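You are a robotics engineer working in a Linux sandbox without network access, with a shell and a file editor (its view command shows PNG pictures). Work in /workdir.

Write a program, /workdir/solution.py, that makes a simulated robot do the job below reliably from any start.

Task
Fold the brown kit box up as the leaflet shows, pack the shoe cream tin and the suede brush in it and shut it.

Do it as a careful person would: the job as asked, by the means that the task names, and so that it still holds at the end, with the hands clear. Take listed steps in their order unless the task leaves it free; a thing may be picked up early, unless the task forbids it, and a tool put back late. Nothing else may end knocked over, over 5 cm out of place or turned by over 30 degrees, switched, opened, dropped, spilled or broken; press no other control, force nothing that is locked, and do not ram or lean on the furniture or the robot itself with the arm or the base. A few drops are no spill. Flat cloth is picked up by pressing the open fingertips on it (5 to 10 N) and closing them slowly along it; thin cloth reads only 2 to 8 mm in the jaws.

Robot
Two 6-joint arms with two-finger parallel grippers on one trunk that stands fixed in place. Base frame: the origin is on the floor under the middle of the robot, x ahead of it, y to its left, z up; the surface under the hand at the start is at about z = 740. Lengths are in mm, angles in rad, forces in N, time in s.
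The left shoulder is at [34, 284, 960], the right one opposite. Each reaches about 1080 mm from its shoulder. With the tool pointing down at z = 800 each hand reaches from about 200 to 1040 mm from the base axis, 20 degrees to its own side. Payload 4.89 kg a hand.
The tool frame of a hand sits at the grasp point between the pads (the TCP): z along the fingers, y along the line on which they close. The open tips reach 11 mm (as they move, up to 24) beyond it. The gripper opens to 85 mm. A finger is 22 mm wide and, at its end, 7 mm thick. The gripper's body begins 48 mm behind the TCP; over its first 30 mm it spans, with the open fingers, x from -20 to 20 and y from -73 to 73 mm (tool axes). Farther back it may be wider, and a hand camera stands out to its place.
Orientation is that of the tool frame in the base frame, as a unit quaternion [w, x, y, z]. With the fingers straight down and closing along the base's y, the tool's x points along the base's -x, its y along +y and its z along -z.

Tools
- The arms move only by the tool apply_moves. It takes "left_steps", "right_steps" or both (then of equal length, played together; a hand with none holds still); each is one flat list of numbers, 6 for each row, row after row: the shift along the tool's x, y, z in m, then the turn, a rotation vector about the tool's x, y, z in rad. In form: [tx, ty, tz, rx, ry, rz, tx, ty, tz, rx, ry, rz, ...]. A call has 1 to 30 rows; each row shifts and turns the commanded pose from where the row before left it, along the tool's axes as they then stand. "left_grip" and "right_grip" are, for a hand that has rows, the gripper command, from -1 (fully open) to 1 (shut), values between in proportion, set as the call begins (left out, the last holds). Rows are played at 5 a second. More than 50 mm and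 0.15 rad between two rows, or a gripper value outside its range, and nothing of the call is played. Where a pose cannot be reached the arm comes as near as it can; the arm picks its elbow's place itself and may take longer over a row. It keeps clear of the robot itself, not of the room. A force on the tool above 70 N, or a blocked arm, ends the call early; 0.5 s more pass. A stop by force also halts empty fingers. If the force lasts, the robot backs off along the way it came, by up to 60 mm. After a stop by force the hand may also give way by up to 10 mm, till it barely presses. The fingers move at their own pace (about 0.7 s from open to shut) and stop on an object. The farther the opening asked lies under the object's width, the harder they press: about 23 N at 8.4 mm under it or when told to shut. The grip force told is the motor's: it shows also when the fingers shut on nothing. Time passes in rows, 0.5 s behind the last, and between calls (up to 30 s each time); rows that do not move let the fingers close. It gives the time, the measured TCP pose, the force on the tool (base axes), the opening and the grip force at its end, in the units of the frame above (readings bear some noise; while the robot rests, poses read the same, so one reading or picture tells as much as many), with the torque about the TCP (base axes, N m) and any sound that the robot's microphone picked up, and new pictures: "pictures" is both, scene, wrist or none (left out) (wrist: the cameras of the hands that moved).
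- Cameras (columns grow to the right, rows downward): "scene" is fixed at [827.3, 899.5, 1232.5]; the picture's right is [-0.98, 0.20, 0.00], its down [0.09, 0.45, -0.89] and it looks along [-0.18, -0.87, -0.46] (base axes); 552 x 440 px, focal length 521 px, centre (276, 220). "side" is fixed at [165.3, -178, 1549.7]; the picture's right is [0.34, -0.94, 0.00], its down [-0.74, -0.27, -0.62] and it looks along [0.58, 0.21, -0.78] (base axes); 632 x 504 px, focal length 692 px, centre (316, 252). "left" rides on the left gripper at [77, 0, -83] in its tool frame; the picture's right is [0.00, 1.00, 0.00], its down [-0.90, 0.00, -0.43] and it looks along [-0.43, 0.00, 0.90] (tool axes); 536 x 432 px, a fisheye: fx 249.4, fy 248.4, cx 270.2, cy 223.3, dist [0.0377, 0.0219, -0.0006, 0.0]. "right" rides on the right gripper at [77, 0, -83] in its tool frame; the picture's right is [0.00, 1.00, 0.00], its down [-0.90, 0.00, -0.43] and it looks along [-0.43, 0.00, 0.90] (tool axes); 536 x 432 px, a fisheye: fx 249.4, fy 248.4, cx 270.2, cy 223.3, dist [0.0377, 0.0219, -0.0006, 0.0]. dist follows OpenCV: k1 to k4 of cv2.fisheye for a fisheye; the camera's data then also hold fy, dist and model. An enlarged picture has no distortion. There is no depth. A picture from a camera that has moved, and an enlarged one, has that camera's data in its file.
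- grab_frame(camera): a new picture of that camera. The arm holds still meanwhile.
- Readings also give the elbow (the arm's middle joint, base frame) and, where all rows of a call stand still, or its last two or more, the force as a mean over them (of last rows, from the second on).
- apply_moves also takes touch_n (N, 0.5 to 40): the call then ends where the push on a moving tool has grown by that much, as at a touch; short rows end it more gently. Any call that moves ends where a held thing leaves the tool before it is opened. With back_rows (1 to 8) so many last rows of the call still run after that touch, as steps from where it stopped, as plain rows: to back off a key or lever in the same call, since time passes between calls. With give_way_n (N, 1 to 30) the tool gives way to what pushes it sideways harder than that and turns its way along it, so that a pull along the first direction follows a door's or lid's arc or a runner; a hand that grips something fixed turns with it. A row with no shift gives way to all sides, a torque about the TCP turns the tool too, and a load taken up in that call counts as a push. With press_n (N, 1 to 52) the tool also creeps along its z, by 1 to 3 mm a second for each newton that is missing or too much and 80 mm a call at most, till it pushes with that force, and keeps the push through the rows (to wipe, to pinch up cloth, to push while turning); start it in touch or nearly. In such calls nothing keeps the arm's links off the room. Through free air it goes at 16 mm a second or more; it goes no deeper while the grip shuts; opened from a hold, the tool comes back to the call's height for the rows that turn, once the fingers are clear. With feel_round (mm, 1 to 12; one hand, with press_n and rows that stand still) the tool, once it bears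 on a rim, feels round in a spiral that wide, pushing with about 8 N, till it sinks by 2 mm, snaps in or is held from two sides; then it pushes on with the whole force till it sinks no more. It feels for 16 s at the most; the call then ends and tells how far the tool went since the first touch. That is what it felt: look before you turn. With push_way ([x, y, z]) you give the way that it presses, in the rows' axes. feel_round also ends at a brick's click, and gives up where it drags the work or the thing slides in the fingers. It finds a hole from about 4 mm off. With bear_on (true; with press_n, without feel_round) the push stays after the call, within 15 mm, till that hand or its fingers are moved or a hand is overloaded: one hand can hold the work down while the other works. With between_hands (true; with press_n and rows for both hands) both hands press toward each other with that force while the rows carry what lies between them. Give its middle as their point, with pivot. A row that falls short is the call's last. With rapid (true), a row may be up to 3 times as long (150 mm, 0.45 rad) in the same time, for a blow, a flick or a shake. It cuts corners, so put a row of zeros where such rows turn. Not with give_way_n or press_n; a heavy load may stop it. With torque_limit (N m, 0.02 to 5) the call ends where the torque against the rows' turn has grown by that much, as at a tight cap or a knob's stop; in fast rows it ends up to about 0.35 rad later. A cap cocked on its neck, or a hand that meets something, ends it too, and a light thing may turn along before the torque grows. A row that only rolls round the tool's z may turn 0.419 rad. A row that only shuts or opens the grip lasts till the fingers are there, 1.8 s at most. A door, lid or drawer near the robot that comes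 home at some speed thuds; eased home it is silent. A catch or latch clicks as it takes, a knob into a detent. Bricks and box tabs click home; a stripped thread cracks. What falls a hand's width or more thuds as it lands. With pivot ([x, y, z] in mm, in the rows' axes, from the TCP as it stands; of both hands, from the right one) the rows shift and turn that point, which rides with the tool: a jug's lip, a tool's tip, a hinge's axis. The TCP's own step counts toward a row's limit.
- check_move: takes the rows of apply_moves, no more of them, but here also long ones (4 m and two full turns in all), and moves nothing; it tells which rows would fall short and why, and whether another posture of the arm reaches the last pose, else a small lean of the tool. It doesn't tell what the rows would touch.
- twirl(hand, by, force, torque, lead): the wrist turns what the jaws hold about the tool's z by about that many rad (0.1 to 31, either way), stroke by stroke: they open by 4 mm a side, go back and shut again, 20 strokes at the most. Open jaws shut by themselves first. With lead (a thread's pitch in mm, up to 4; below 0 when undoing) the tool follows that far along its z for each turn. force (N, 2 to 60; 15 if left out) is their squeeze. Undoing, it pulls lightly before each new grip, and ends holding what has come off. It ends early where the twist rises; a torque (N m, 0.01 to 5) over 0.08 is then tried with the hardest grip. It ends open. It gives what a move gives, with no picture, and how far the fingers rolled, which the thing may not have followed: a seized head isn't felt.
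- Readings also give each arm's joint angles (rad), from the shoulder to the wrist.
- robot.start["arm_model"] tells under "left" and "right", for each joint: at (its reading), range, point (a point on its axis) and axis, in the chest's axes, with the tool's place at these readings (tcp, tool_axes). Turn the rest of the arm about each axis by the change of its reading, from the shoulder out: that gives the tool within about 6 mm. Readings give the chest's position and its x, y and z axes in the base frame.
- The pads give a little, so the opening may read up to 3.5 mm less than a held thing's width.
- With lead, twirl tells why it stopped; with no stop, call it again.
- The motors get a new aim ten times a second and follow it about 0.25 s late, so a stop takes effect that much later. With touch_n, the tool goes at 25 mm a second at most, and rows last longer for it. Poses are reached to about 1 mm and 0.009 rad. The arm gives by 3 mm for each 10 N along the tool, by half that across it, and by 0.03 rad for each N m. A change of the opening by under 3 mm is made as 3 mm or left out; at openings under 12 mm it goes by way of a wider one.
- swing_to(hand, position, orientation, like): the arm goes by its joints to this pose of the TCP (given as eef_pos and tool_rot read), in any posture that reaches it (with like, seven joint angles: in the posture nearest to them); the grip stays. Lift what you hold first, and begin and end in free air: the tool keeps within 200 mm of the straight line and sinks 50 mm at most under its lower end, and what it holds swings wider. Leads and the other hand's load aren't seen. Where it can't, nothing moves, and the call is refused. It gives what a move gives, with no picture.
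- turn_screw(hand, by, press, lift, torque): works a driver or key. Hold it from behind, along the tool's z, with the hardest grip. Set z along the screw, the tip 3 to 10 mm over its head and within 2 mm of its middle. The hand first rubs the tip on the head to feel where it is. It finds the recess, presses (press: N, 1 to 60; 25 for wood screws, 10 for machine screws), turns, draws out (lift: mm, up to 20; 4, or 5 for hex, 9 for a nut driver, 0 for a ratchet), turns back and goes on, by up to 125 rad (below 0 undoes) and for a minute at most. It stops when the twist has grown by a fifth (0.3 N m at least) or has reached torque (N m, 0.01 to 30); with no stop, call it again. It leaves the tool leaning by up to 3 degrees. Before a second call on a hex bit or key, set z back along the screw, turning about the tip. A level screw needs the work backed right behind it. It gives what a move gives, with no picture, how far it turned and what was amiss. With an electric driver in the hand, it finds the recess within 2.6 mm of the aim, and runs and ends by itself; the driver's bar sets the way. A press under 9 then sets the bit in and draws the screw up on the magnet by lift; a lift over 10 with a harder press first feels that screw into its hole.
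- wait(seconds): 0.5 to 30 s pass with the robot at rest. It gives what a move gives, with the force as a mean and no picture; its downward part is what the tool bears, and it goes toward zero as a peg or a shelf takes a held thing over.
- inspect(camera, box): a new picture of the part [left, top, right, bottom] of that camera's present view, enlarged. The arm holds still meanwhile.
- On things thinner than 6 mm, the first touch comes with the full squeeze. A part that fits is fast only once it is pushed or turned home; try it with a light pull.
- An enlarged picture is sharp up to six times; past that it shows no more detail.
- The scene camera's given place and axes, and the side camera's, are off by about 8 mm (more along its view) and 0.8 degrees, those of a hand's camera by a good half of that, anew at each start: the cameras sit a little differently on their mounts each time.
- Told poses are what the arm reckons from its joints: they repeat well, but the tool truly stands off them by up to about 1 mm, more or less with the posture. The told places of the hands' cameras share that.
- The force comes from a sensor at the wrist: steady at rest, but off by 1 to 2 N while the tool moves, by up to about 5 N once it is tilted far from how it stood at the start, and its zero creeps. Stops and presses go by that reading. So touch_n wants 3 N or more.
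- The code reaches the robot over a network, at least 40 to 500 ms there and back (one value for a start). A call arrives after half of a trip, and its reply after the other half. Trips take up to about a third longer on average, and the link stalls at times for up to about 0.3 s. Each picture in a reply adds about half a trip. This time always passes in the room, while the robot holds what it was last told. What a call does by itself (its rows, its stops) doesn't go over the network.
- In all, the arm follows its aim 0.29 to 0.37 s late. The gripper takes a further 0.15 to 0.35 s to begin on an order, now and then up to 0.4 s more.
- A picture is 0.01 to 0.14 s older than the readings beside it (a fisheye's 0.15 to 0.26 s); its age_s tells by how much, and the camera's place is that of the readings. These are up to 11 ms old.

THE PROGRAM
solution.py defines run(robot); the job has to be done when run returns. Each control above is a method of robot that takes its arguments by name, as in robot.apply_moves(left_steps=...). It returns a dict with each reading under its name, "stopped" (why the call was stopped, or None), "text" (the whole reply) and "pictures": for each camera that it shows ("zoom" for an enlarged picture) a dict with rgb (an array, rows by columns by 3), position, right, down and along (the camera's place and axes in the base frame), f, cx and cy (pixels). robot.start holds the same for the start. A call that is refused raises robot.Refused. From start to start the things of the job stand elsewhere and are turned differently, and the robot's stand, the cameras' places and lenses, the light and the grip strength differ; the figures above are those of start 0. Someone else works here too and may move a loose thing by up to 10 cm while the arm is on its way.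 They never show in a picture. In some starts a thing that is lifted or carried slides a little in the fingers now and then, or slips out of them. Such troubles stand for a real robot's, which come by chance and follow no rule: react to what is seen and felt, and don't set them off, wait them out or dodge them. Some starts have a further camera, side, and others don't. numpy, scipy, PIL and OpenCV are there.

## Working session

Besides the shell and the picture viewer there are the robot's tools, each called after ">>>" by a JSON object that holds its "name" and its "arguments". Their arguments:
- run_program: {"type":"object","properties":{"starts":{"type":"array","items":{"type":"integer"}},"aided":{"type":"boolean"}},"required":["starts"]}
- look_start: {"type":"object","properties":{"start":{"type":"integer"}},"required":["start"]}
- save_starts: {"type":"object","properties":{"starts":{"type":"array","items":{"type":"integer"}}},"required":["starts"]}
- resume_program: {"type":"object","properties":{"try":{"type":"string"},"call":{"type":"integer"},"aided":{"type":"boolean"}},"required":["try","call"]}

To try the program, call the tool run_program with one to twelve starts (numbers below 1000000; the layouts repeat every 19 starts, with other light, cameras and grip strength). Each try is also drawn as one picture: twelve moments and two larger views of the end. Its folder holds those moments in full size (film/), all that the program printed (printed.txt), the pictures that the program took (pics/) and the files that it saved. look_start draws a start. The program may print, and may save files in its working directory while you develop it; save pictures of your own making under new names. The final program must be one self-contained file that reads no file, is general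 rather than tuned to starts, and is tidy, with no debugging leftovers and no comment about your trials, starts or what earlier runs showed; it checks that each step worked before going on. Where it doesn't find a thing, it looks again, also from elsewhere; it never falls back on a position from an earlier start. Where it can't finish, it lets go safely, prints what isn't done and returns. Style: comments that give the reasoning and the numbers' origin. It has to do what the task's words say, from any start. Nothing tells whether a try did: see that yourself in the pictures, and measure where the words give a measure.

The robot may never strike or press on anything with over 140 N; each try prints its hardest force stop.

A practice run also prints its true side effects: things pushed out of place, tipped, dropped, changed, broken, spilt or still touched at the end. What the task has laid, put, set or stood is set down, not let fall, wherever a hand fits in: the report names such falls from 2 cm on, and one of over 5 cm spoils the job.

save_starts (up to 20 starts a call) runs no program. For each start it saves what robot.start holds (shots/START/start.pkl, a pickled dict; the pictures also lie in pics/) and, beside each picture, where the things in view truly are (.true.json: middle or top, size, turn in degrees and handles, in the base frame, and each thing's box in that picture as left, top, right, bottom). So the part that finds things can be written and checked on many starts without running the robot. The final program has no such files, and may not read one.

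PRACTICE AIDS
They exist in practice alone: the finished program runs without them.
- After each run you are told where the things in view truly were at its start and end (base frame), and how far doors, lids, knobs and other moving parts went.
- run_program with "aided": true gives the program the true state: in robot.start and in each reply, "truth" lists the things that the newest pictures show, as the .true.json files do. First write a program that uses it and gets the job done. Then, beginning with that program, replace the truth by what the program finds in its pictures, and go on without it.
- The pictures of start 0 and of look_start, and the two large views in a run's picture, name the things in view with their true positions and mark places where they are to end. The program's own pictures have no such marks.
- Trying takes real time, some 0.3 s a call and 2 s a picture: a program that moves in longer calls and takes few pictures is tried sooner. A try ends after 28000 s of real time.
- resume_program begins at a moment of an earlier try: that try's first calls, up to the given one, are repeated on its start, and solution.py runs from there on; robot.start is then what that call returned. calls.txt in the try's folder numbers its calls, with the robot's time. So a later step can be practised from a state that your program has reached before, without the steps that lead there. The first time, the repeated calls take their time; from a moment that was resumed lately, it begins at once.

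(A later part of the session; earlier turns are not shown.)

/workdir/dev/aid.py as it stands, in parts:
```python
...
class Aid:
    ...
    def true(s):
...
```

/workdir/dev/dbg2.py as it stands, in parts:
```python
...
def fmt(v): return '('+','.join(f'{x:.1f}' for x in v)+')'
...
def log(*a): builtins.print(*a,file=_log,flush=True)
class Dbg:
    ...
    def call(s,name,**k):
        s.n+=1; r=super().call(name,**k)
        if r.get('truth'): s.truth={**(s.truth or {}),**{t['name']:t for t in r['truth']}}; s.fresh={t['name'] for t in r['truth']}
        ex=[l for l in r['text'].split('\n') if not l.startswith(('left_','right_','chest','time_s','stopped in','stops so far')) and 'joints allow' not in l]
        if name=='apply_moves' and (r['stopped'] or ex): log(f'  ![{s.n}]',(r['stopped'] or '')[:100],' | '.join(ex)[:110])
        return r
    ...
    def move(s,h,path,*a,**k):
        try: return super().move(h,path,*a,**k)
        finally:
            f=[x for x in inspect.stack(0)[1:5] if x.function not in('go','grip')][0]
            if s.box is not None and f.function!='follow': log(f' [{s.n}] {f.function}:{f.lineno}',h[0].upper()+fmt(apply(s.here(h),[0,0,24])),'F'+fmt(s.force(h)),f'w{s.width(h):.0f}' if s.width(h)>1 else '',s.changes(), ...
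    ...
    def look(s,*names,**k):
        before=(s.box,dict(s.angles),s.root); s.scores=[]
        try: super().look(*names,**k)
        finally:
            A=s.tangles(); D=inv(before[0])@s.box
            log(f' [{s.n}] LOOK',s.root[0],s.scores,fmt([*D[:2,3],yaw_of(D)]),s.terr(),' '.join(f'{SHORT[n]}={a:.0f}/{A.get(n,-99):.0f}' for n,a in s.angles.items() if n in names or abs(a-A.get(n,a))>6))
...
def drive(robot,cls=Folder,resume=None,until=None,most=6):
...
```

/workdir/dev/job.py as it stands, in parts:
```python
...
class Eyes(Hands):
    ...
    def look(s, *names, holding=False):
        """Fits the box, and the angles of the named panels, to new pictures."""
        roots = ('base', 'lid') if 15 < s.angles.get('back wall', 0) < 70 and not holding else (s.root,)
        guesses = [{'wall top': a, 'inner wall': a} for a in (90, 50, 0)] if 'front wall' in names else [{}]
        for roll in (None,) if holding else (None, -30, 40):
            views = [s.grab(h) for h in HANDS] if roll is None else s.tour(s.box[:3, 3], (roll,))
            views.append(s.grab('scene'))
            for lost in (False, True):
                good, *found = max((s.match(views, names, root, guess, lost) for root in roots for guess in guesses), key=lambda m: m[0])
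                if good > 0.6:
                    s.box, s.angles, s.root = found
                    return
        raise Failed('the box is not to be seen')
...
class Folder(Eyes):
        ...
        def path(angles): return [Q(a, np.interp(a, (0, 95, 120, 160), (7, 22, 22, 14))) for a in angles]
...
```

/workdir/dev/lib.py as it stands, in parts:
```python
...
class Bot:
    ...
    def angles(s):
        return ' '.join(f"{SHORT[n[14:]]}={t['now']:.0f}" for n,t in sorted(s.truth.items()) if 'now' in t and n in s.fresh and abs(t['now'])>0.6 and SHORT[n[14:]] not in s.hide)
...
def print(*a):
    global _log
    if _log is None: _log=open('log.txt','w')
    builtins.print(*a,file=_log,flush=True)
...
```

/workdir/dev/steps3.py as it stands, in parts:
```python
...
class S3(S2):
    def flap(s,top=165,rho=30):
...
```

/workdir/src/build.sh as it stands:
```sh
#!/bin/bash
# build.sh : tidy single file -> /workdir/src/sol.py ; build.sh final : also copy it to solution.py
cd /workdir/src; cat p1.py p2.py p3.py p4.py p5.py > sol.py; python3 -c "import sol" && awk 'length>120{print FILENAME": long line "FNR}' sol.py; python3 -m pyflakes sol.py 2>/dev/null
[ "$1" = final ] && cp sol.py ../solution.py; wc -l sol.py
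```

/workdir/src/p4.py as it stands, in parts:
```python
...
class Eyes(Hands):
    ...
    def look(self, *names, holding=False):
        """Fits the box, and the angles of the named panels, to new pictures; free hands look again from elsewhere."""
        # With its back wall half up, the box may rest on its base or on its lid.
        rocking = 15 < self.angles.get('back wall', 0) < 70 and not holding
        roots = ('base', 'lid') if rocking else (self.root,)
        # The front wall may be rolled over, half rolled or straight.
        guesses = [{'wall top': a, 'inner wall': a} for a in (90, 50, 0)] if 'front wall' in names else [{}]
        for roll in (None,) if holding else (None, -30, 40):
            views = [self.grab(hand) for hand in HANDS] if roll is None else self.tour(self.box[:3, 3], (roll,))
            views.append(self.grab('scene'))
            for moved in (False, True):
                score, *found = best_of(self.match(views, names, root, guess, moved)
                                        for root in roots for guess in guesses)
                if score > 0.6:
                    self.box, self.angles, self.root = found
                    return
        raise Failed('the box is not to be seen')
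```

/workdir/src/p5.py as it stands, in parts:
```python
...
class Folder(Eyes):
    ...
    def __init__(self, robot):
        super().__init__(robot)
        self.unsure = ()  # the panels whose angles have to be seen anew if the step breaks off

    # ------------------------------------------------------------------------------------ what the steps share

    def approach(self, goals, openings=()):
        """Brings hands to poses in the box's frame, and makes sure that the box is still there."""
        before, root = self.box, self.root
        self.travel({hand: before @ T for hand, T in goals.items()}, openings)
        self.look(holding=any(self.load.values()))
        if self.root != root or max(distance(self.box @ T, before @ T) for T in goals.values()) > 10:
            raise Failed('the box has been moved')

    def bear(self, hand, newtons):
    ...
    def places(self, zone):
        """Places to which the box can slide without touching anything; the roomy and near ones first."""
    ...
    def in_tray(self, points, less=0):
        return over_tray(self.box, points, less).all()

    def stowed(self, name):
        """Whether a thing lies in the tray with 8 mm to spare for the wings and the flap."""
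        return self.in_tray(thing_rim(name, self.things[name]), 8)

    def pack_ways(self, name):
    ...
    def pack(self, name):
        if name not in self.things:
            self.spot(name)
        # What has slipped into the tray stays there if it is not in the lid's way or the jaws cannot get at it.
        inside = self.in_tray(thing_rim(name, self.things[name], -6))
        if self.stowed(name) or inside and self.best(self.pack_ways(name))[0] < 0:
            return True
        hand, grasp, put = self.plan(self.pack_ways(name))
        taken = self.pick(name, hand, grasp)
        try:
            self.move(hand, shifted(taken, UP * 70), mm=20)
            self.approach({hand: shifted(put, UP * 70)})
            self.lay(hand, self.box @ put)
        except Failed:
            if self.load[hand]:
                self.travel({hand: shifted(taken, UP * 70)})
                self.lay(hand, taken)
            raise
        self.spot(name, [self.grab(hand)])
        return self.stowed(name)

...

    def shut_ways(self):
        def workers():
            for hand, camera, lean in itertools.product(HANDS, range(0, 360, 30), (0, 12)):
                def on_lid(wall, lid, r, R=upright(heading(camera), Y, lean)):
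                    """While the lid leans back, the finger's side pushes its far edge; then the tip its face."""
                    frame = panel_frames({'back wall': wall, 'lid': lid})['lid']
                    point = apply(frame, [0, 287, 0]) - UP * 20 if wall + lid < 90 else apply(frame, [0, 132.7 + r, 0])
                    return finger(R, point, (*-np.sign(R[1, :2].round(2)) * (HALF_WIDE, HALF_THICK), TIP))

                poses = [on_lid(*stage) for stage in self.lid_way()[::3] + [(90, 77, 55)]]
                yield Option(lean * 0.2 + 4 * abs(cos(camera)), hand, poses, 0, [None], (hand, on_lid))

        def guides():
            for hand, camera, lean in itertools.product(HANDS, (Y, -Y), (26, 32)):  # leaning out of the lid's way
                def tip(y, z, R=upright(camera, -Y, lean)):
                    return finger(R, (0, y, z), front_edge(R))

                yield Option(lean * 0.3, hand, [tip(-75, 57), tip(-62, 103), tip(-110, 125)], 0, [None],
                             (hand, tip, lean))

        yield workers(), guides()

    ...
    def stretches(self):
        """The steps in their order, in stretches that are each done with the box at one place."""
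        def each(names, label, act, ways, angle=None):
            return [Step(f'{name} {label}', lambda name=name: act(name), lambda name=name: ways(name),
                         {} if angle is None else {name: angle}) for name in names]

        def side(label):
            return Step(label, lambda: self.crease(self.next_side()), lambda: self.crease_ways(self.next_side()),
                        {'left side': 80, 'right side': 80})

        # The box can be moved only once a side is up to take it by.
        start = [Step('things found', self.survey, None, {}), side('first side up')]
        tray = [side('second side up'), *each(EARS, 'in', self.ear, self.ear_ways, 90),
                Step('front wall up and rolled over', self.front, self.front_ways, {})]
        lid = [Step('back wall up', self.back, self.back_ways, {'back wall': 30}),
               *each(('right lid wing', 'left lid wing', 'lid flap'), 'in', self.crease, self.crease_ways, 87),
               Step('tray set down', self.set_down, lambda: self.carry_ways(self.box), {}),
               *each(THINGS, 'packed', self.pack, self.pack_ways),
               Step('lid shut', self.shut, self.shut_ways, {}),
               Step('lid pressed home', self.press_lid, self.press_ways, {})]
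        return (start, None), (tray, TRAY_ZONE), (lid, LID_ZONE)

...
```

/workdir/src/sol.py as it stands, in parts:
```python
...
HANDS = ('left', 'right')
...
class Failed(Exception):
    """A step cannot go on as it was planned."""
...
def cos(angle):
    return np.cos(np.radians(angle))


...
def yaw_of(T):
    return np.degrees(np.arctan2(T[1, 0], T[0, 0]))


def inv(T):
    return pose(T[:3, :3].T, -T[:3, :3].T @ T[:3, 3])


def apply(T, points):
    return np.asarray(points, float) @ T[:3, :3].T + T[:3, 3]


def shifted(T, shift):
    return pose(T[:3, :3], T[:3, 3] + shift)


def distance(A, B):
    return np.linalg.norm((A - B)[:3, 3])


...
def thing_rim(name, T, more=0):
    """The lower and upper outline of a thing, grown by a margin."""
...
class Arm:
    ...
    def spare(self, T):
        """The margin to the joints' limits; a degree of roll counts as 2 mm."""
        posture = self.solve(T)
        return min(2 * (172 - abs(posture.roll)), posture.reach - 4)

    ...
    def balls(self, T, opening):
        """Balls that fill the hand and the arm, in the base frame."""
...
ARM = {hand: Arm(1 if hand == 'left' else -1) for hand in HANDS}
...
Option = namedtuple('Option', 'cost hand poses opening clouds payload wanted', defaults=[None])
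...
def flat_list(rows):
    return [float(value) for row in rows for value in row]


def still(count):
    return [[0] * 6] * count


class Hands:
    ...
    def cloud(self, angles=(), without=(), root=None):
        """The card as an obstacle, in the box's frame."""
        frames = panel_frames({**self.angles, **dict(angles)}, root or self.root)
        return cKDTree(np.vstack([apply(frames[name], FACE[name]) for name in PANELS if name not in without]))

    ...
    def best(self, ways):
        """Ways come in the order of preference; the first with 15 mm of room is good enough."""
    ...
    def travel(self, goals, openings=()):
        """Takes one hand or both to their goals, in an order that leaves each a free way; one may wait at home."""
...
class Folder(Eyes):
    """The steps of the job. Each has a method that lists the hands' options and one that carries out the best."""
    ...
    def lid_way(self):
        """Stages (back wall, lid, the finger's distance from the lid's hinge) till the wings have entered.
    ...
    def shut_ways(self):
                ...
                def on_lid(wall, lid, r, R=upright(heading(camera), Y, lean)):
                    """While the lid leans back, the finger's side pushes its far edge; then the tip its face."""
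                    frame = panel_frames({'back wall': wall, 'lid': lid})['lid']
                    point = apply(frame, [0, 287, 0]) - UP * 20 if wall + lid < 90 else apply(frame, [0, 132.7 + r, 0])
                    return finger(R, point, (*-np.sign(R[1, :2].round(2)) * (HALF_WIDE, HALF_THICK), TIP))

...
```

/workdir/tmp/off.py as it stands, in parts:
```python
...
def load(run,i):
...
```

```bash
cd /workdir && sed -n '183,228p;269,297p' runs/056_start56/log.txt | cut -c1-150
```

```text
 [259] LOOK l [0.05, 0.59, 0.11, 0.59, 0.42, 0.93] (-1.2,-0.3,-0.2) d(0.2,-0.3,-0.1) 
 [260] hold:1175 L(11.5,214.6,12.7) F(-0.4,4.5,9.3) w86  d(-0.4,-2.6,-0.2)
 [261] bear:1171 L(10.5,220.5,4.1) F(-2.5,12.1,26.8) w84  d(-0.4,-2.8,-0.2)
 [262] feel_beside:1202 R(-152.4,214.8,7.3) F(-0.4,-0.7,0.4) w85  d(-0.3,-3.6,-0.4)
 [263] feel_beside:1204 R(-153.9,214.7,-7.6) F(0.1,0.5,-0.1) w85  d(-0.3,-3.6,-0.4)
 [264] feel_beside:1202 R(-148.7,214.0,5.6) F(0.2,0.8,-0.8) w85  d(-0.3,-3.6,-0.4)
 [265] feel_beside:1204 R(-148.9,214.9,-7.0) F(0.5,0.1,0.6) w85  d(-0.5,-3.7,-0.4)
 [266] pry:1224 R(-146.4,215.5,-4.3) F(0.3,-0.3,0.7) w85  d(-0.4,-3.9,-0.3)
 [267] pry:1230 R(-143.9,215.2,-3.8) F(-0.2,-0.3,0.4) w85  d(-0.4,-3.9,-0.3)
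 [268] pry:1230 R(-140.7,214.4,-4.4) F(0.1,-0.1,0.3) w85  d(-0.4,-3.9,-0.3)
 [269] pry:1230 R(-137.7,215.2,-4.1) F(0.0,-0.1,0.9) w85  d(-0.8,-4.2,-0.4)
 [270] pry:1230 R(-134.5,215.0,-4.1) F(-0.1,-0.5,0.7) w85  d(-0.8,-4.2,-0.4)
 [271] pry:1230 R(-131.8,215.3,-4.1) F(0.4,0.1,0.1) w85  d(-0.8,-4.2,-0.4)
 [272] pry:1230 R(-129.2,215.2,-3.8) F(0.2,0.2,0.0) w85  d(-0.8,-4.2,-0.4)
 [273] pry:1230 R(-125.9,215.1,-4.4) F(0.1,-0.6,0.2) w85  d(-0.8,-4.2,-0.4)
 [274] pry:1230 R(-122.6,215.0,-4.7) F(0.2,-0.4,0.4) w85  d(-0.8,-4.2,-0.4)
 [275] pry:1231 R(-115.5,215.2,17.6) F(0.4,-0.3,-0.2) w85  d(-0.8,-4.2,-0.4)
 [276] pry:1234 R(-132.9,215.6,7.8) F(0.7,-0.2,0.1) w85  d(-0.8,-4.2,-0.4)
 [277] crease:1275 R(-132.8,215.1,16.4) F(0.3,0.2,0.1) w85  d(-0.8,-4.3,-0.5)
 [278] crease:1277 R(-73.8,215.6,11.0) F(0.4,-0.0,0.3) w85  d(-0.8,-4.3,-0.5)
 [279] crease:1281 R(-73.7,215.2,7.6) F(0.5,-0.3,0.6) w85  d(-0.8,-4.3,-0.5)
 [280] crease:1283 R(-131.7,215.0,70.7) F(0.3,0.2,-0.4) w85 BW=30 d(-0.8,-4.3,-0.5)
 [284] LOOK l [0.56, 0.91] (-0.2,-4.1,-0.2) d(-0.7,-0.1,-0.3) BW=31/30 LW=-0/0
 RETRY left lid wing in: not yet
 [288] LOOK l [0.19, 0.92] (-0.1,0.0,0.0) d(-0.6,-0.2,-0.3) 
 plan 22 [('r', ''), ('l', 38)]
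  ![289]  left hand out of reach, approached as far as the arm can: row 6 (row 6: the arm would meet the other arm; shor
 [293] LOOK l [0.03, 0.63] (1.1,0.1,0.2) d(-1.7,-0.3,-0.5) 
 [294] hold:1175 L(10.0,212.2,12.1) F(-0.7,0.3,0.5)   d(-1.7,-0.3,-0.5)
 [295] bear:1171 L(9.8,212.6,6.8) F(-0.4,-4.7,32.2)   d(-1.7,-0.3,-0.5)
 [296] feel_beside:1202 R(-154.6,214.9,5.9) F(0.2,-0.5,0.9)   d(-1.7,-0.3,-0.5)
 [297] feel_beside:1204 R(-153.9,214.6,-7.6) F(-0.2,-0.1,-0.2)   d(-1.7,-0.3,-0.5)
 [298] feel_beside:1202 R(-148.7,215.3,6.0) F(-0.4,0.6,-0.7)   d(-1.7,-0.3,-0.5)
 [299] feel_beside:1204 R(-148.9,214.8,-8.4) F(-0.0,-0.8,0.7)   d(-1.7,-0.3,-0.5)
 [300] pry:1224 R(-147.0,214.9,-5.2) F(0.0,-0.1,0.3)   d(-1.7,-0.3,-0.5)
 [301] pry:1230 R(-145.8,214.6,-6.0) F(-5.7,-2.2,1.8)   d(-1.7,-0.3,-0.5)
 [302] pry:1230 R(-145.7,214.6,-6.0) F(-12.2,-2.0,3.6)   d(-1.7,-0.3,-0.5)
 [303] pry:1230 R(-145.7,214.7,-6.0) F(-12.0,-2.3,3.6)   d(-1.7,-0.3,-0.5)
 [304] pry:1230 R(-145.6,214.7,-5.9) F(-15.4,-2.4,4.1)   d(-1.7,-0.3,-0.5)
 [305] pry:1231 R(-139.6,215.0,15.5) F(-18.2,-0.9,4.8)  LW=30 d(-0.3,-0.0,-0.4)
 [306] pry:1234 R(-149.8,214.2,5.8) F(1.0,-0.1,0.2)  LW=12 d(-0.3,-0.0,-0.4)
 [307] crease:1275 R(-137.5,214.6,14.8) F(-12.9,-2.6,3.2)  LW=36 d(-0.3,-0.0,-0.4)
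 [308] crease:1277 R(-75.3,214.7,10.7) F(-2.9,0.1,3.9)  LW=163 d(-0.3,0.1,-0.4)
 [309] crease:1281 R(-74.3,214.8,8.1) F(-0.9,-1.0,4.2)  LW=168 d(-0.3,0.1,-0.4)
 [310] crease:1283 R(-131.6,214.1,69.7) F(-0.1,-0.4,0.3)  LW=94 d(-0.6,0.3,-0.4)
 [314] LOOK l [0.57, 0.91] (-0.0,0.8,-0.2) d(-0.7,-0.2,-0.2) BW=30/30 LW=94/94
== 14 shoe cream tin packed @364 t=856 cpu=116
 plan 22 [('r', 0)]
 [367] pick:1620 R(-169.9,-201.2,35.7) F(0.2,0.8,0.0) w76  d(-0.4,-0.4,-0.3)
 [368] pick:1622 R(-170.4,-201.2,0.7) F(-0.1,0.6,0.6) w76  d(-0.4,-0.4,-0.3)
 [369] pick:1624 R(-170.4,-201.2,1.0) F(-0.4,0.6,0.6) w54  d(-0.4,-0.4,-0.3)
 [370] pack:1651 R(-170.1,-201.1,70.5) F(-0.1,0.6,-0.7) w54  d(-0.4,-0.4,-0.3)
 [375] LOOK b [0.98] (-0.4,-0.1,-0.2) d(-0.0,-0.3,-0.0) 
 [376] lay:1633 R(-38.5,0.0,28.1) F(-0.0,0.1,0.0) w54  d(-0.0,-0.3,-0.0)
  ![377] stopped in row 11 (right hand): the force on the tool changed by as much as was asked; the commanded 
 [377] lay:1635 R(-37.8,-0.1,3.9) F(-0.3,-0.6,0.5) w54  d(-0.0,-0.3,-0.0)
 [378] lay:1638 R(-37.7,-0.1,3.9) F(-0.4,-0.6,0.4) w71  d(-0.0,-0.3,-0.0)
 [379] lay:1639 R(-39.4,-0.0,153.2) F(-0.5,-0.6,0.0) w71  d(0.0,-0.1,-0.1)
== 15 lid shut @380 t=897 cpu=117
 plan 5 [('l', ''), ('r', '')]
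 [385] LOOK b [0.84, 0.47] (-0.9,-15.6,-0.2) d(-0.0,-0.6,-0.1) FLAP=67/76
 RETRY lid shut: the box has been moved
 [389] LOOK b [0.98, 0.51] (0.2,-0.3,0.1) d(-0.4,-0.5,-0.1) 
  room carry (10.5,17.0,-10.0)
 plan 12 [('l', 2)]
 [393] LOOK b [0.97, 0.65] (0.2,-0.6,0.2) d(-0.4,0.6,-0.4) 
 [394] carry:1513 L(96.5,-19.3,15.1) F(-0.2,0.4,0.9) w45 BW=23 d(-0.4,0.6,-0.4)
 [395] carry:1514 L(96.5,-19.3,15.2) F(-0.1,0.6,0.9) w3 RS=91 d(0.0,0.4,-0.2)
 [396] carry:1516 L(102.4,-18.5,15.7) F(-0.3,-0.7,0.3) w3  d(11.1,17.6,-10.1)
 [397] carry:1518 L(102.5,-18.6,15.8) F(-0.2,0.0,0.7) w30  d(10.7,17.6,-10.3)
 [398] carry:1520 L(96.9,-19.2,165.6) F(0.4,-0.4,-0.1) w30  d(0.3,0.0,-0.2)
 [401] LOOK b [1.0, 0.73] (0.3,-0.5,0.3) d(0.1,0.6,-0.5) 
 plan 22 [('l', ''), ('r', '')]
 [406] LOOK b [0.73, 0.35] (-0.7,3.2,-0.1) d(0.7,-3.1,-0.3) 
 [407] hold:1175 R(-0.6,-84.8,54.4) F(0.2,0.2,-0.3)  LID=-2 d(0.7,-3.1,-0.3)
```

```bash
cd /workdir && cat > tmp/off2.py <<'EOF'
import sys,pickle,time,glob,os; sys.path.insert(0,'/workdir/dev'); sys.path.insert(0,'/workdir/src')
import job, sol, numpy as np
from sol import *
def mk(st):
    rd={}
    for h in HANDS:
        T=st['aim'][h]; x,y,z,w=Rotation.from_matrix(T[:3,:3]).as_quat()
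        rd.update({h+'_tool_rot':[w,x,y,z],h+'_eef_pos':T[:3,3].copy(),h+'_gripper_width':st['opening'][h],h+'_ft_force':[0,0,0]})
    class R: start=rd; Refused=ValueError
    n=sol.Folder(R)
    for k in ('table','box','angles','root','leaflet','things','opening'): setattr(n,k,st[k])
    n.locked=st.get('locked',())
    n.table_edges=st['table_edges'] if 'table_edges' in st else [tuple(e[1:]) for e in st['edges']]
    return n
def states(pat):
    for d in sorted(glob.glob('/workdir/runs/'+pat)):
        for f in ('states.pkl','states2.pkl'):
            if os.path.exists(d+'/'+f): yield os.path.basename(d),pickle.load(open(d+'/'+f,'rb'))
EOF
cat > tmp/shutchk.py <<'EOF'
from off2 import *
for name,S in states('05[016]_*'):
    if 15 not in S: continue
    n=mk(S[15]); m,p=n.best(n.shut_ways())
    (w,on_lid),(g,tip,lean)=p; T=on_lid(*n.lid_way()[0]); R=T[:3,:3]
    cl=n.cloud(); out=[]
    for dy in (12,25,40):
        b=ARM[w].balls(n.box@shifted(T,Y*dy),0); out.append(round((cl.query(apply(inv(n.box),b[:,:3]))[0]-b[:,3]).min()))
    print(name,round(m),w[0],'cam',round(np.degrees(np.arctan2(R[1,0],R[0,0]))),'lean',round(np.degrees(np.arccos(-R[2,2]))),out,'BW',round(n.angles['back wall']),'reach',round(ARM[w].spare(n.box@shifted(T,Y*12))))
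EOF
cd tmp && python3 shutchk.py
```

```text
050_start0 22 l cam 90 lean 0 [10, 15, 24] BW 29 reach 147
050_start1 22 l cam 90 lean 0 [8, 11, 20] BW 28 reach 50
050_start12 22 l cam 90 lean 0 [8, 10, 18] BW 29 reach 55
050_start13 22 l cam 90 lean 0 [7, 10, 18] BW 28 reach 22
050_start14 22 l cam 90 lean 0 [7, 10, 18] BW 28 reach 14
050_start15 22 l cam 90 lean 0 [9, 13, 21] BW 31 reach 62
050_start16 22 l cam 90 lean 0 [7, 9, 16] BW 28 reach 180
050_start17 22 l cam 90 lean 0 [7, 11, 19] BW 28 reach 84
050_start3 22 l cam 90 lean 0 [7, 10, 19] BW 28 reach 26
050_start4 22 l cam 90 lean 0 [10, 15, 24] BW 29 reach 171
051_start21 22 l cam 90 lean 0 [8, 12, 20] BW 30 reach 83
051_start24 22 l cam 90 lean 0 [8, 10, 18] BW 30 reach 162
051_start25 22 l cam 90 lean 0 [7, 10, 17] BW 28 reach 80
051_start26 22 l cam 90 lean 0 [7, 10, 18] BW 28 reach 61
051_start28 22 l cam 90 lean 0 [8, 11, 20] BW 30 reach 76
051_start29 22 l cam 90 lean 0 [8, 11, 20] BW 28 reach 115
051_start30 22 l cam 90 lean 0 [7, 9, 16] BW 29 reach 25
051_start36 22 l cam 90 lean 0 [8, 12, 21] BW 29 reach 83
051_start37 22 l cam 90 lean 0 [8, 11, 19] BW 29 reach 31
056_start38 22 l cam 90 lean 0 [8, 11, 20] BW 29 reach 149
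056_start39 22 l cam 90 lean 0 [7, 11, 19] BW 28 reach 49
056_start41 22 l cam 90 lean 0 [8, 11, 20] BW 29 reach 27
056_start50 22 l cam 90 lean 0 [7, 10, 18] BW 29 reach 51
056_start52 22 l cam 90 lean 0 [8, 12, 20] BW 29 reach 16
056_start56 5 l cam -150 lean 0 [-19, -6, 9] BW 30 reach -2
```

```bash
cd /workdir && sed -n '/== 13/,/== 15/p' runs/051_start29/log.txt | cut -c1-140; sed -n '/== 13/,/== 15/p' runs/050_start1/log.txt | cut -c1-140
```

```text
== 13 suede brush packed @292 t=686 cpu=73
 plan suede brush 12 [('r', 0)]
  find suede brush [0.95]
 [295] pack:457 R(-69.5,-307.7,39.7) F(0.6,0.9,0.0) w52  d(1.0,0.3,-0.1)
 [296] pack:459 R(-69.7,-307.8,4.6) F(0.4,0.5,-0.3) w52  d(1.0,0.3,-0.1)
 [297] pack:460 R(-69.7,-307.8,4.8) F(0.3,0.4,0.6) w30  d(1.0,0.3,-0.1)
 [298] pack:462 R(-69.7,-307.7,74.5) F(0.3,0.7,-0.3) w30  d(1.0,0.3,-0.1)
  ![299] stopped in row 18 (right hand): the held thing left the tool; the commanded pose is now the measured heard: thud
 RETRY suede brush packed: the suede brush is not in the jaws
  look 0.64 [0.2  0.24 0.   0.1 ]
 [303] LOOK b (-0.0,-0.2,-0.0) d(1.0,0.5,-0.1) 
  find suede brush [0.87 0.24]
 plan suede brush 12 [('l', 0)]
  find suede brush [0.93]
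 [317] pack:457 L(45.4,-243.5,37.4) F(0.2,-0.4,-0.2) w52  d(1.0,0.6,-0.2)
 [318] pack:459 L(45.4,-243.5,2.3) F(0.3,-0.2,-0.4) w52  d(1.0,0.6,-0.2)
 [319] pack:460 L(45.4,-243.5,2.4) F(0.3,-0.2,-0.2) w30  d(1.0,0.6,-0.2)
 [320] pack:462 L(45.9,-242.9,72.1) F(-0.1,-0.0,-0.4) w30  d(1.0,0.6,-0.2)
  ![321] stopped in row 6 (left hand): the held thing left the tool; the commanded pose is now the measured o heard: thud
 RETRY suede brush packed: the suede brush is not in the jaws
  look 0.64 [0.31 0.3  0.   0.19]
 [325] LOOK b (0.4,0.9,-0.2) d(0.6,-0.4,0.0) 
  find suede brush [0.88 0.28]
 plan suede brush 12 [('l', 0)]
  find suede brush [0.94]
 [338] pack:457 L(47.9,-217.5,36.9) F(0.7,-0.2,-0.2) w52  d(0.6,-0.4,0.0)
 [339] pack:459 L(48.5,-217.9,1.8) F(0.5,-0.4,0.2) w52  d(0.6,-0.4,0.0)
 [340] pack:460 L(48.5,-217.9,1.9) F(0.4,-0.3,0.4) w30  d(0.6,-0.4,0.0)
 [341] pack:462 L(47.9,-217.7,72.1) F(0.8,-0.4,-0.5) w30  d(0.6,-0.4,0.0)
 [345] LOOK b (0.9,-1.0,-0.1) d(-0.3,0.6,0.2) 
 [346] lay:470 L(45.2,0.1,31.3) F(0.0,-0.4,-0.2) w30  d(-0.3,0.6,0.2)
  ![347] stopped in row 12 (left hand): the force on the tool changed by as much as was asked; the commanded  
 [347] lay:471 L(45.5,-0.1,4.8) F(0.3,-0.0,0.8) w30  d(-0.3,0.6,0.2)
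 [348] lay:473 L(45.5,-0.1,4.9) F(0.0,0.0,-0.1) w46  d(-0.3,0.6,0.2)
 [349] lay:473 L(45.1,0.0,156.5) F(-0.5,0.2,-0.5) w46  d(-0.3,0.6,0.2)
  find suede brush [1.05 0.  ]
== 14 shoe cream tin packed @350 t=850 cpu=104
 plan shoe cream tin 22 [('r', 0)]
  find shoe cream tin [0.95]
 [353] pack:457 R(-149.3,-209.4,35.8) F(-0.7,0.6,0.2) w76  d(-0.3,0.6,0.2)
 [354] pack:459 R(-148.7,-209.2,1.1) F(-0.4,0.5,-0.2) w76  d(-0.3,0.6,0.2)
 [355] pack:460 R(-148.7,-209.2,1.3) F(-0.3,0.2,-0.3) w53  d(-0.3,0.6,0.2)
 [356] pack:462 R(-149.4,-209.7,71.2) F(-0.1,0.5,-1.0) w53  d(-0.3,0.6,0.2)
 [361] LOOK b (-1.5,-0.8,-0.1) d(1.1,1.4,0.2) 
 [362] lay:470 R(-37.7,-1.0,27.5) F(-0.0,0.8,-0.1) w53  d(1.1,1.4,0.2)
  ![363] stopped in row 10 (right hand): the force on the tool changed by as much as was asked; the commanded 
 [363] lay:471 R(-37.9,0.3,4.5) F(0.4,-0.2,1.5) w53  d(1.1,1.4,0.2)
 [364] lay:473 R(-37.9,0.3,4.5) F(0.5,-0.6,0.3) w70  d(1.1,1.4,0.2)
 [365] lay:473 R(-38.2,-0.1,153.1) F(0.5,-0.2,-0.3) w70  d(1.1,1.4,0.2)
  find shoe cream tin [1.08 0.37]
== 15 lid shut @366 t=892 cpu=105
== 13 suede brush packed @306 t=743 cpu=70
 plan suede brush 12 [('r', 0)]
 [309] pack:444 R(139.3,-243.3,39.5) F(-0.1,-0.7,0.3) w52  d(-0.2,1.2,-0.2)
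 [310] pack:446 R(139.1,-243.3,3.7) F(-0.0,-0.4,0.2) w52  d(-0.2,1.2,-0.2)
 [311] pack:447 R(139.0,-243.3,3.8) F(-0.2,-0.5,0.5) w30  d(-0.2,1.2,-0.2)
  ![312] stopped in row 5 (right hand): the held thing left the tool; the commanded pose is now the measured  
 [312] pack:449 R(139.1,-242.7,74.2) F(0.0,-0.5,-0.7)   d(-0.2,1.2,-0.2)
 RETRY suede brush packed: the suede brush is not in the jaws
  look 0.27 [1.41 0.89 0.   0.18]
 [316] LOOK b (-0.6,0.7,-0.1) d(0.4,0.5,-0.1) 
 plan suede brush 12 [('r', 0)]
 [335] pack:444 R(143.0,-240.1,37.7) F(0.1,0.1,0.2) w52  d(0.4,0.6,-0.1)
 [336] pack:446 R(142.9,-239.6,2.4) F(0.0,-0.4,0.2) w52  d(0.4,0.6,-0.1)
 [337] pack:447 R(142.9,-239.5,2.4) F(-0.2,-0.1,0.0) w30  d(0.4,0.6,-0.1)
 [338] pack:449 R(143.0,-240.3,72.7) F(-0.2,-0.1,-0.7) w30  d(0.4,0.6,-0.1)
 [342] LOOK b (-0.1,-0.1,-0.0) d(0.5,0.7,-0.1) 
 [343] lay:459 R(45.6,0.0,31.3) F(-0.1,-0.1,0.4) w30  d(0.5,0.7,-0.1)
  ![344] stopped in row 12 (right hand): the force on the tool changed by as much as was asked; the commanded 
 [344] lay:460 R(44.3,0.9,5.2) F(0.1,0.3,0.5) w30  d(0.5,0.7,-0.1)
 [345] lay:462 R(45.2,0.6,5.3) F(0.0,0.0,-0.2) w46  d(0.5,0.7,-0.1)
 [346] lay:462 R(45.0,0.1,156.5) F(0.0,-0.1,-0.5) w46  d(0.5,0.7,-0.1)
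  look 0.61 [0.25 0.22 0.   0.14]
 [349] LOOK b (0.1,-0.3,0.1) d(0.4,0.9,-0.2) 
  tray suede brush 0.57 [-0.32  0.72] -179.75
  tray suede brush 0.6 [1.75 1.21] -179.75
  tray shoe cream tin 0.11 [220.88 266.49] 0.0
  tray shoe cream tin 0.15 [220.88 264.99] 0.0
== 14 shoe cream tin packed @349 t=857 cpu=81
 plan shoe cream tin 22 [('r', 0)]
 [352] pack:444 R(31.0,-273.7,36.6) F(0.3,-0.4,-0.2) w76  d(0.4,1.0,-0.2)
 [353] pack:446 R(30.9,-273.2,0.6) F(0.0,0.0,-0.3) w76  d(0.4,1.0,-0.2)
 [354] pack:447 R(30.9,-273.3,0.6) F(-0.2,-0.3,-0.4)   d(0.4,1.0,-0.2)
 [355] pack:449 R(30.9,-273.8,70.9) F(-0.1,0.1,-0.6)   d(0.4,1.0,-0.2)
 RETRY shoe cream tin packed: the shoe cream tin is not in the jaws
  look 0.45 [0.82 0.58 0.   0.23]
 [359] LOOK b (0.2,0.6,0.0) d(0.2,0.4,-0.2) 
 plan shoe cream tin 22 [('r', 0)]
 [379] pack:444 R(61.9,-228.8,33.8) F(-0.0,0.1,0.2) w76  d(0.2,0.4,-0.2)
 [380] pack:446 R(61.9,-228.6,-1.4) F(0.1,0.0,0.0) w76  d(0.2,0.4,-0.2)
 [381] pack:447 R(61.8,-228.7,-0.9) F(-0.2,0.2,0.0) w53  d(0.2,0.4,-0.2)
 [382] pack:449 R(61.5,-229.0,69.1) F(-0.0,0.4,-1.0) w53  d(0.2,0.4,-0.2)
 [386] LOOK b (-0.1,-0.7,-0.1) d(0.4,1.1,-0.2) 
 [387] lay:459 R(-37.4,-0.2,28.1) F(-0.1,-0.3,-0.1) w53  d(0.4,1.1,-0.2)
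  ![388] stopped in row 12 (right hand): the force on the tool changed by as much as was asked; the commanded 
 [388] lay:460 R(-38.6,-0.5,2.1) F(0.1,0.5,0.5) w53  d(0.4,1.1,-0.2)
 [389] lay:462 R(-38.6,-0.4,2.1) F(0.2,0.6,0.7) w70  d(0.4,1.1,-0.2)
 [390] lay:462 R(-38.7,0.5,153.1) F(-0.3,0.5,-0.1) w70  d(0.4,1.1,-0.2)
  look 0.63 [0.22 0.22 0.   0.15]
 [393] LOOK b (-0.2,0.3,-0.0) d(0.5,0.8,-0.2) 
  tray suede brush 0.59 [ 0.82 -0.18] -179.75
  tray suede brush 0.64 [ 0.82 -0.18] -179.75
  tray shoe cream tin 0.1 [-94.6   -1.21] -91.8
  tray shoe cream tin 0.12 [-96.05   0.34] -91.8
== 15 lid shut @393 t=985 cpu=92
```

```bash
cd /workdir && python3 - <<'EOF'
import re
def sub(f,a,b):
    s=open(f).read(); assert s.count(a)==1,(f,a,s.count(a)); open(f,'w').write(s.replace(a,b))
sub('src/p4.py','''        """Fits the box, and the angles of the named panels, to new pictures; free hands look again from elsewhere."""
''','''        """Fits the box, and the angles of the named panels, to new pictures.

        If these do not tell, free hands look again from elsewhere. Returns whether they have left their places.
        """
''')
sub('src/p4.py','''                    self.box, self.angles, self.root = found
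                    return
''','''                    self.box, self.angles, self.root = found
                    return roll is not None
''')
sub('src/p5.py','''        self.look(holding=any(self.load.values()))
        if self.root != root or max(distance(self.box @ T, before @ T) for T in goals.values()) > 10:
            raise Failed('the box has been moved')
''','''        away = self.look(holding=any(self.load.values()))
        if self.root != root or max(distance(self.box @ T, before @ T) for T in goals.values()) > 10:
            raise Failed('the box has been moved')
        if away:
            self.travel({hand: self.box @ T for hand, T in goals.items()}, openings)
''')
sub('src/p5.py','''    def shut_ways(self):
        def workers():
''','''    def shut_ways(self):
        open_box = self.cloud(root='base')

        def workers():
''')
sub('src/p5.py','''                yield Option(lean * 0.2 + 4 * abs(cos(camera)), hand, poses, 0, [None], (hand, on_lid))
''','''                # While the hand waits behind the lid, its knuckles have to be clear of the flap.
                yield Option(lean * 0.2 + 4 * abs(cos(camera)), hand, [shifted(poses[0], Y * 12)] + poses, 0,
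                             [open_box] + [None] * len(poses), (hand, on_lid))
''')
sub('src/p5.py','''               *each(('right lid wing', 'left lid wing', 'lid flap'), 'in', self.crease, self.crease_ways, 87),
''','''               *each(('right lid wing', 'left lid wing'), 'in', self.crease, self.crease_ways, 90),
               *each(('lid flap',), 'in', self.crease, self.crease_ways, 66),
''')
sub('src/p5.py','''        self.unsure = ()  # the panels whose angles have to be seen anew if the step breaks off
''','''        self.unsure = ()  # the panels whose angles have to be seen anew if the step breaks off
        self.retaken = set()  # the things that have been taken up from the tray's floor
''')
sub('src/p5.py','''        # What has slipped into the tray stays there if it is not in the lid's way or the jaws cannot get at it.
        inside = self.in_tray(thing_rim(name, self.things[name], -6))
        if self.stowed(name) or inside and self.best(self.pack_ways(name))[0] < 0:
            return True
''','''        # What has slipped into the tray is taken up once and set down properly, if the jaws can get at it.
        if self.in_tray(thing_rim(name, self.things[name], -6)):
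            if name in self.retaken and self.stowed(name) or self.best(self.pack_ways(name))[0] < 0:
                return True
            self.retaken.add(name)
''')
sub('dev/dbg2.py','''        try: super().look(*names,**k)''','''        try: return super().look(*names,**k)''')
EOF
src/build.sh; cd tmp; python3 shutchk.py | awk '{print $1,$2,$5,$8,$9,$10}' | tr '\n' ';'; grep "==" ../runs/056_start41/log.txt
```

```text
1835 sol.py
050_start0 22 90 [10, 15, 24];050_start1 20 90 [8, 11, 20];050_start12 22 90 [19, 28, 40];050_start13 19 90 [7, 10, 18];050_start14 14 90 [7, 10, 18];050_start15 21 90 [9, 13, 21];050_start16 22 90 [17, 25, 37];050_start17 22 90 [20, 29, 41];050_start3 19 90 [7, 10, 19];050_start4 22 90 [10, 15, 24];051_start21 20 90 [8, 12, 20];051_start24 20 90 [8, 10, 18];051_start25 22 90 [19, 27, 39];051_start26 22 90 [19, 28, 39];051_start28 20 90 [8, 11, 20];051_start29 20 90 [8, 11, 20];051_start30 19 90 [7, 9, 16];051_start36 20 90 [8, 12, 21];051_start37 20 90 [8, 11, 19];056_start38 20 90 [8, 11, 20];056_start39 22 90 [20, 29, 41];056_start41 20 90 [8, 11, 20];056_start50 22 90 [19, 28, 39];056_start52 16 90 [8, 12, 20];056_start56 -7 -150 [-19, -6, 9];== 0 things found @0 t=0 cpu=1
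== 1 first side up @24 t=85 cpu=20
== 2 second side up @47 t=135 cpu=23
== 3 left front ear in @70 t=191 cpu=31
== 4 left back ear in @84 t=223 cpu=35
== 5 right front ear in @101 t=253 cpu=37
== 6 right back ear in @115 t=282 cpu=39
== 7 front wall up and rolled over @132 t=315 cpu=41
== 8 back wall up @188 t=429 cpu=44
== 9 right lid wing in @207 t=474 cpu=51
== 10 left lid wing in @231 t=524 cpu=54
== 11 lid flap in @254 t=574 cpu=57
== 12 tray set down @277 t=622 cpu=61
== 13 suede brush packed @289 t=644 cpu=64
== 14 shoe cream tin packed @305 t=686 cpu=70
== 15 lid shut @322 t=730 cpu=71
== 16 lid pressed home @352 t=800 cpu=75
```

```bash
cd /workdir && sed -i 's/yield Option(lean \* 0.2 + 4 \* abs(cos(camera)), hand/yield Option(lean * 0.6 + 4 * abs(cos(camera)), hand/' src/p5.py && src/build.sh && cd tmp && python3 shutchk.py | awk '{print $2,$5,$7}' | tr '\n' ';'
cd /workdir; cat > solution.py <<'EOF'
import sys; sys.path.insert(0,'/workdir/dev')
from dbg2 import *
import json
class T(Folder):
    drops=None
    def approach(s,goals,openings=()):
        h=[h for h in HANDS if s.load[h]]
        if T.drops is None: T.drops=json.load(open('/workdir/tmp/drops.json'))
        if h and T.drops.get(s.load[h[0]]):
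            h=h[0]; x,y,z=T.drops[s.load[h]].pop(0)
            G=goals[h].copy(); G[:3,3]=x,y,z
            s.travel({h:s.box@G}); log('  DROP',s.load[h],x,y,z)
            s.call('apply_moves',**{h+'_steps':flat_list(still(2)),h+'_grip':-1.})
            s.call('apply_moves',**{h+'_steps':flat_list(still(6)),h+'_grip':1.})
            s.move(h,s.aim[h])
        super().approach(goals,openings)
    def find(s,name,*a):
        r=super().find(name,*a); t=s.truth and s.truth.get(name)
        log('  find',name,r,fmt((inv(s.box)@s.things[name])[:3,3]) if r else '', 'true',t and fmt(apply(inv(s.box),t['middle'])),t and {k:v for k,v in t.items() if k not in('name','middle','box','size')}); return r
def run(robot): drive(robot,T,most=8,until=14)
EOF
echo '{"suede brush":[[45,0,100]],"shoe cream tin":[[-30,-20,110]]}' > tmp/drops.json; python3 -c "
import json;print([t for t in json.load(open([f for f in __import__('glob').glob('/workdir/shots/*/pics/*scene*.true.json')][0])) ][:3])" 2>&1 | cut -c1-600
```

```text
1835 sol.py
22 90 0;20 90 0;20 90 0;19 90 0;14 90 0;21 90 0;19 90 0;19 90 0;19 90 0;22 90 0;20 90 0;20 90 0;19 90 0;19 90 0;20 90 0;20 90 0;19 90 0;20 90 0;20 90 0;20 90 0;19 90 0;20 90 0;19 90 0;16 90 0;-7 -150 0;['time_s', 'things']
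```

>>> {"name": "resume_program", "arguments": {"try": "056_start41", "call": 289, "aided": true}}

```text
start 41: the program ran to its end; ended at 659 s after 3 calls; force stops 0; side effects: none; picture: runs/057_start41/film.png
truly, at the start (base frame, mm): brown kit box middle [630.0, 25.0, 741.0], turned -69.0 degrees; shoe cream tin middle [416.0, -151.0, 750.0], turned -99.0 degrees; brown kit box inside top [631.0, 26.0, 743.0], turned -69.0 degrees; suede brush middle [484.0, -266.0, 752.0], turned 136.0 degrees; brown kit box left side middle [586.0, 139.0, 741.0], turned to 0.0 degrees (shut 90.0, open 0.0); brown kit box left front ear middle [486.0, 101.0, 741.0], turned to -0.0 degrees (shut 90.0, open 0.0); brown kit box front wall middle [529.0, -13.0, 741.0], turned to -0.0 degrees (shut 90.0, open 0.0); brown kit box left back ear middle [686.0, 177.0, 741.0], turned to 0.0 degrees (shut 90.0, open 0.0); brown kit box wall top middle [502.0, -23.0, 741.0], turned to -0.0 degrees (shut 90.0, open 0.0); brown kit box inner wall middle [476.0, -33.0, 741.0], turned to -0.0 degrees (shut 90.0, open 0.0); brown kit box back wall middle [730.0, 63.0, 741.0], turned to -0.0 degrees (shut 90.0, open 0.0); brown kit box right side middle [673.0, -89.0, 741.0], turned to 0.0 degrees (shut 90.0, open 0.0); brown kit box left lid wing middle [789.0, 205.0, 741.0], turned to 0.0 degrees (shut 90.0, open 0.0); brown kit box right front ear middle [573.0, -127.0, 741.0], turned to -0.0 degrees (shut 90.0, open 0.0); brown kit box lid middle [825.0, 100.0, 741.0], turned to 0.0 degrees (shut 90.0, open 0.0); brown kit box right back ear middle [773.0, -51.0, 741.0], turned to 0.0 degrees (shut 90.0, open 0.0)
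truly, at the end (base frame, mm): brown kit box middle [627.0, 21.0, 741.0], turned -68.0 degrees; shoe cream tin middle [416.0, -151.0, 750.0], turned -99.0 degrees; brown kit box inside top [629.0, 21.0, 743.0], turned -68.0 degrees; suede brush middle [484.0, -266.0, 752.0], turned 136.0 degrees; brown kit box right front ear middle [579.0, -70.0, 767.0], turned to 89.6 degrees (shut 90.0, open 0.0); brown kit box wall top middle [554.0, -8.0, 792.0], turned to 90.6 degrees (shut 90.0, open 0.0); brown kit box front wall middle [551.0, -10.0, 767.0], turned to 89.4 degrees (shut 90.0, open 0.0); brown kit box right side middle [663.0, -68.0, 767.0], turned to 91.0 degrees (shut 90.0, open 0.0); brown kit box inner wall middle [558.0, -7.0, 767.0], turned to 88.6 degrees (shut 90.0, open 0.0); brown kit box left front ear middle [530.0, 54.0, 767.0], turned to 89.6 degrees (shut 90.0, open 0.0); sole brush middle [600.0, -345.0, 525.0], turned -135.0 degrees; brown kit box right back ear middle [727.0, -12.0, 767.0], turned to 86.7 degrees (shut 90.0, open 0.0); sole brush middle [643.0, -389.0, 525.0], turned -135.0 degrees; brown kit box left side middle [591.0, 110.0, 767.0], turned to 90.7 degrees (shut 90.0, open 0.0); leaflet middle [902.0, -233.0, 873.0], turned -134.0 degrees; brown kit box back wall middle [724.0, 59.0, 754.0], turned to 29.4 degrees (shut 90.0, open 0.0)
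truly, parts that move: brown kit box left side turns from 90 (shut) to 0 (open) degrees: 0 at the start, 0 to 145.5 on the way, 90.7 at the end; brown kit box left front ear turns from 90 (shut) to 0 (open) degrees: -0 at the start, -25.2 to 163.2 on the way, 89.6 at the end; brown kit box front wall turns from 90 (shut) to 0 (open) degrees: -0 at the start, -0 to 91.3 on the way, 89.4 at the end; brown kit box left back ear turns from 90 (shut) to 0 (open) degrees: 0 at the start, -25.1 to 163 on the way, 86.3 at the end; brown kit box wall top turns from 90 (shut) to 0 (open) degrees: -0 at the start, -0 to 98.4 on the way, 90.6 at the end; brown kit box inner wall turns from 90 (shut) to 0 (open) degrees: -0 at the start, -0 to 109.1 on the way, 88.6 at the end; brown kit box back wall turns from 90 (shut) to 0 (open) degrees: -0 at the start, -0 to 86.4 on the way, 29.4 at the end; brown kit box right side turns from 90 (shut) to 0 (open) degrees: 0 at the start, 0 to 142.9 on the way, 91 at the end
not ok 13 suede brush packed
```

```bash
cd /workdir; tail -12 runs/057_start41/log.txt | cut -c1-160; python3 -c "
import json,glob;d=json.load(open(glob.glob('/workdir/shots/*/pics/*scene*.true.json')[0]));print([t for t in d['things'] if 'box' not in t['name']])"
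```

```text
    self.spot(name, [self.grab(hand)])
    ~~~~~~~~~^^^^^^^^^^^^^^^^^^^^^^^^^
  File "/workdir/src/sol.py", line 1087, in spot
    if views and self.find(name, views, centre, 170):
                 ~~~~~~~~~^^^^^^^^^^^^^^^^^^^^^^^^^^
  File "solution.py", line 19, in find
    log('  find',name,r,fmt((inv(s.box)@s.things[name])[:3,3]) if r else '', 'true',t and fmt(apply(inv(s.box),t['middle'])),t and {k:v for k,v in t.items() if 
                                                                                                               ~^^^^^^^^^^
KeyError: 'middle'

NOT OK suede brush packed
END 3 t=658 BW=29 FW=89 IW=89 LFE=90 LS=91 RBE=87 RFE=90 RS=91 WT=91
[{'name': 'shoe cream tin', 'centre': [416.0, -151.0, 750.0], 'size': [54.0, 54.0, 21.0], 'yaw': -99.0, 'tilt': 0, 'foot_top_z': [740.0, 761.0], 'box': [331, 219, 358, 238]}, {'name': 'suede brush', 'centre': [484.0, -266.0, 752.0], 'size': [85.0, 30.0, 24.0], 'yaw': 136.0, 'tilt': 0, 'foot_top_z': [740.0, 764.0], 'box': [275, 204, 315, 223]}, {'name': 'leaflet', 'centre': [902.0, -233.0, 873.0], 'size': [420.0, 193.0, 265.0], 'yaw': -134.0, 'tilt': 0, 'foot_top_z': [740.0, 1005.0], 'box': [0, 88, 195, 294]}]
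```

```bash
cd /workdir && python3 - <<'EOF'
s=open('solution.py').read()
s=s.replace("t['middle'])),t and {k:v for k,v in t.items() if k not in('name','middle','box','size')})","t['centre'])),t and (round(t['yaw']-yaw_of(s.box)),t['tilt']))")
open('solution.py','w').write(s)
EOF
cp solution.py tmp/drop_stub.py
```

```text
(no output)
```

>>> {"name": "resume_program", "arguments": {"try": "056_start41", "call": 289, "aided": true}}

```text
start 41: the program ran to its end; ended at 910 s after 90 calls; force stops 0; side effects: kit cream was dropped, not set down; shoe cream tin was let fall 7 cm into its place; picture: runs/058_start41/film.png
truly, at the start (base frame, mm): brown kit box middle [630.0, 25.0, 741.0], turned -69.0 degrees; shoe cream tin middle [416.0, -151.0, 750.0], turned -99.0 degrees; brown kit box inside top [631.0, 26.0, 743.0], turned -69.0 degrees; suede brush middle [484.0, -266.0, 752.0], turned 136.0 degrees; brown kit box left side middle [586.0, 139.0, 741.0], turned to 0.0 degrees (shut 90.0, open 0.0); brown kit box left front ear middle [486.0, 101.0, 741.0], turned to -0.0 degrees (shut 90.0, open 0.0); brown kit box front wall middle [529.0, -13.0, 741.0], turned to -0.0 degrees (shut 90.0, open 0.0); brown kit box left back ear middle [686.0, 177.0, 741.0], turned to 0.0 degrees (shut 90.0, open 0.0); brown kit box wall top middle [502.0, -23.0, 741.0], turned to -0.0 degrees (shut 90.0, open 0.0); brown kit box inner wall middle [476.0, -33.0, 741.0], turned to -0.0 degrees (shut 90.0, open 0.0); brown kit box back wall middle [730.0, 63.0, 741.0], turned to -0.0 degrees (shut 90.0, open 0.0); brown kit box right side middle [673.0, -89.0, 741.0], turned to 0.0 degrees (shut 90.0, open 0.0); brown kit box left lid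 wing middle [789.0, 205.0, 741.0], turned to 0.0 degrees (shut 90.0, open 0.0); brown kit box right front ear middle [573.0, -127.0, 741.0], turned to -0.0 degrees (shut 90.0, open 0.0); brown kit box lid middle [825.0, 100.0, 741.0], turned to 0.0 degrees (shut 90.0, open 0.0); brown kit box right back ear middle [773.0, -51.0, 741.0], turned to 0.0 degrees (shut 90.0, open 0.0)
truly, at the end (base frame, mm): brown kit box middle [627.0, 21.0, 741.0], turned -68.0 degrees; shoe cream tin middle [611.0, 57.0, 753.0], turned 31.0 degrees; brown kit box inside top [629.0, 21.0, 743.0], turned -68.0 degrees; suede brush middle [646.0, -20.0, 755.0], turned 22.0 degrees; brown kit box wall top middle [554.0, -8.0, 792.0], turned to 90.6 degrees (shut 90.0, open 0.0); brown kit box left side middle [592.0, 110.0, 767.0], turned to 90.7 degrees (shut 90.0, open 0.0); brown kit box inner wall middle [558.0, -7.0, 767.0], turned to 88.6 degrees (shut 90.0, open 0.0); brown kit box front wall middle [551.0, -10.0, 767.0], turned to 89.4 degrees (shut 90.0, open 0.0); brown kit box left back ear middle [676.0, 113.0, 767.0], turned to 86.3 degrees (shut 90.0, open 0.0); brown kit box back wall middle [724.0, 59.0, 754.0], turned to 29.4 degrees (shut 90.0, open 0.0); brown kit box right side middle [663.0, -68.0, 767.0], turned to 90.9 degrees (shut 90.0, open 0.0); brown kit box right back ear middle [727.0, -12.0, 767.0], turned to 86.6 degrees (shut 90.0, open 0.0); brown kit box left lid wing middle [766.0, 175.0, 822.0], turned to 91.6 degrees (shut 90.0, open 0.0); brown kit box lid middle [807.0, 93.0, 803.0], turned to -0.6 degrees (shut 90.0, open 0.0); brown kit box right lid wing middle [835.0, 6.0, 822.0], turned to 92.5 degrees (shut 90.0, open 0.0); brown kit box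 lid flap middle [866.0, 117.0, 861.0], turned to 68.0 degrees (shut 90.0, open 0.0)
truly, parts that move: brown kit box left side turns from 90 (shut) to 0 (open) degrees: 0 at the start, 0 to 90.7 on the way, 90.7 at the end; brown kit box left front ear turns from 90 (shut) to 0 (open) degrees: -0 at the start, -0 to -0 on the way, -0 at the end; brown kit box front wall turns from 90 (shut) to 0 (open) degrees: -0 at the start, -0 to 89.4 on the way, 89.4 at the end; brown kit box left back ear turns from 90 (shut) to 0 (open) degrees: 0 at the start, 0 to 86.3 on the way, 86.3 at the end; brown kit box wall top turns from 90 (shut) to 0 (open) degrees: -0 at the start, -0 to 90.6 on the way, 90.6 at the end; brown kit box inner wall turns from 90 (shut) to 0 (open) degrees: -0 at the start, -0 to 88.6 on the way, 88.6 at the end; brown kit box back wall turns from 90 (shut) to 0 (open) degrees: -0 at the start, -0 to 29.4 on the way, 29.4 at the end; brown kit box right side turns from 90 (shut) to 0 (open) degrees: 0 at the start, 0 to 91 on the way, 90.9 at the end
```

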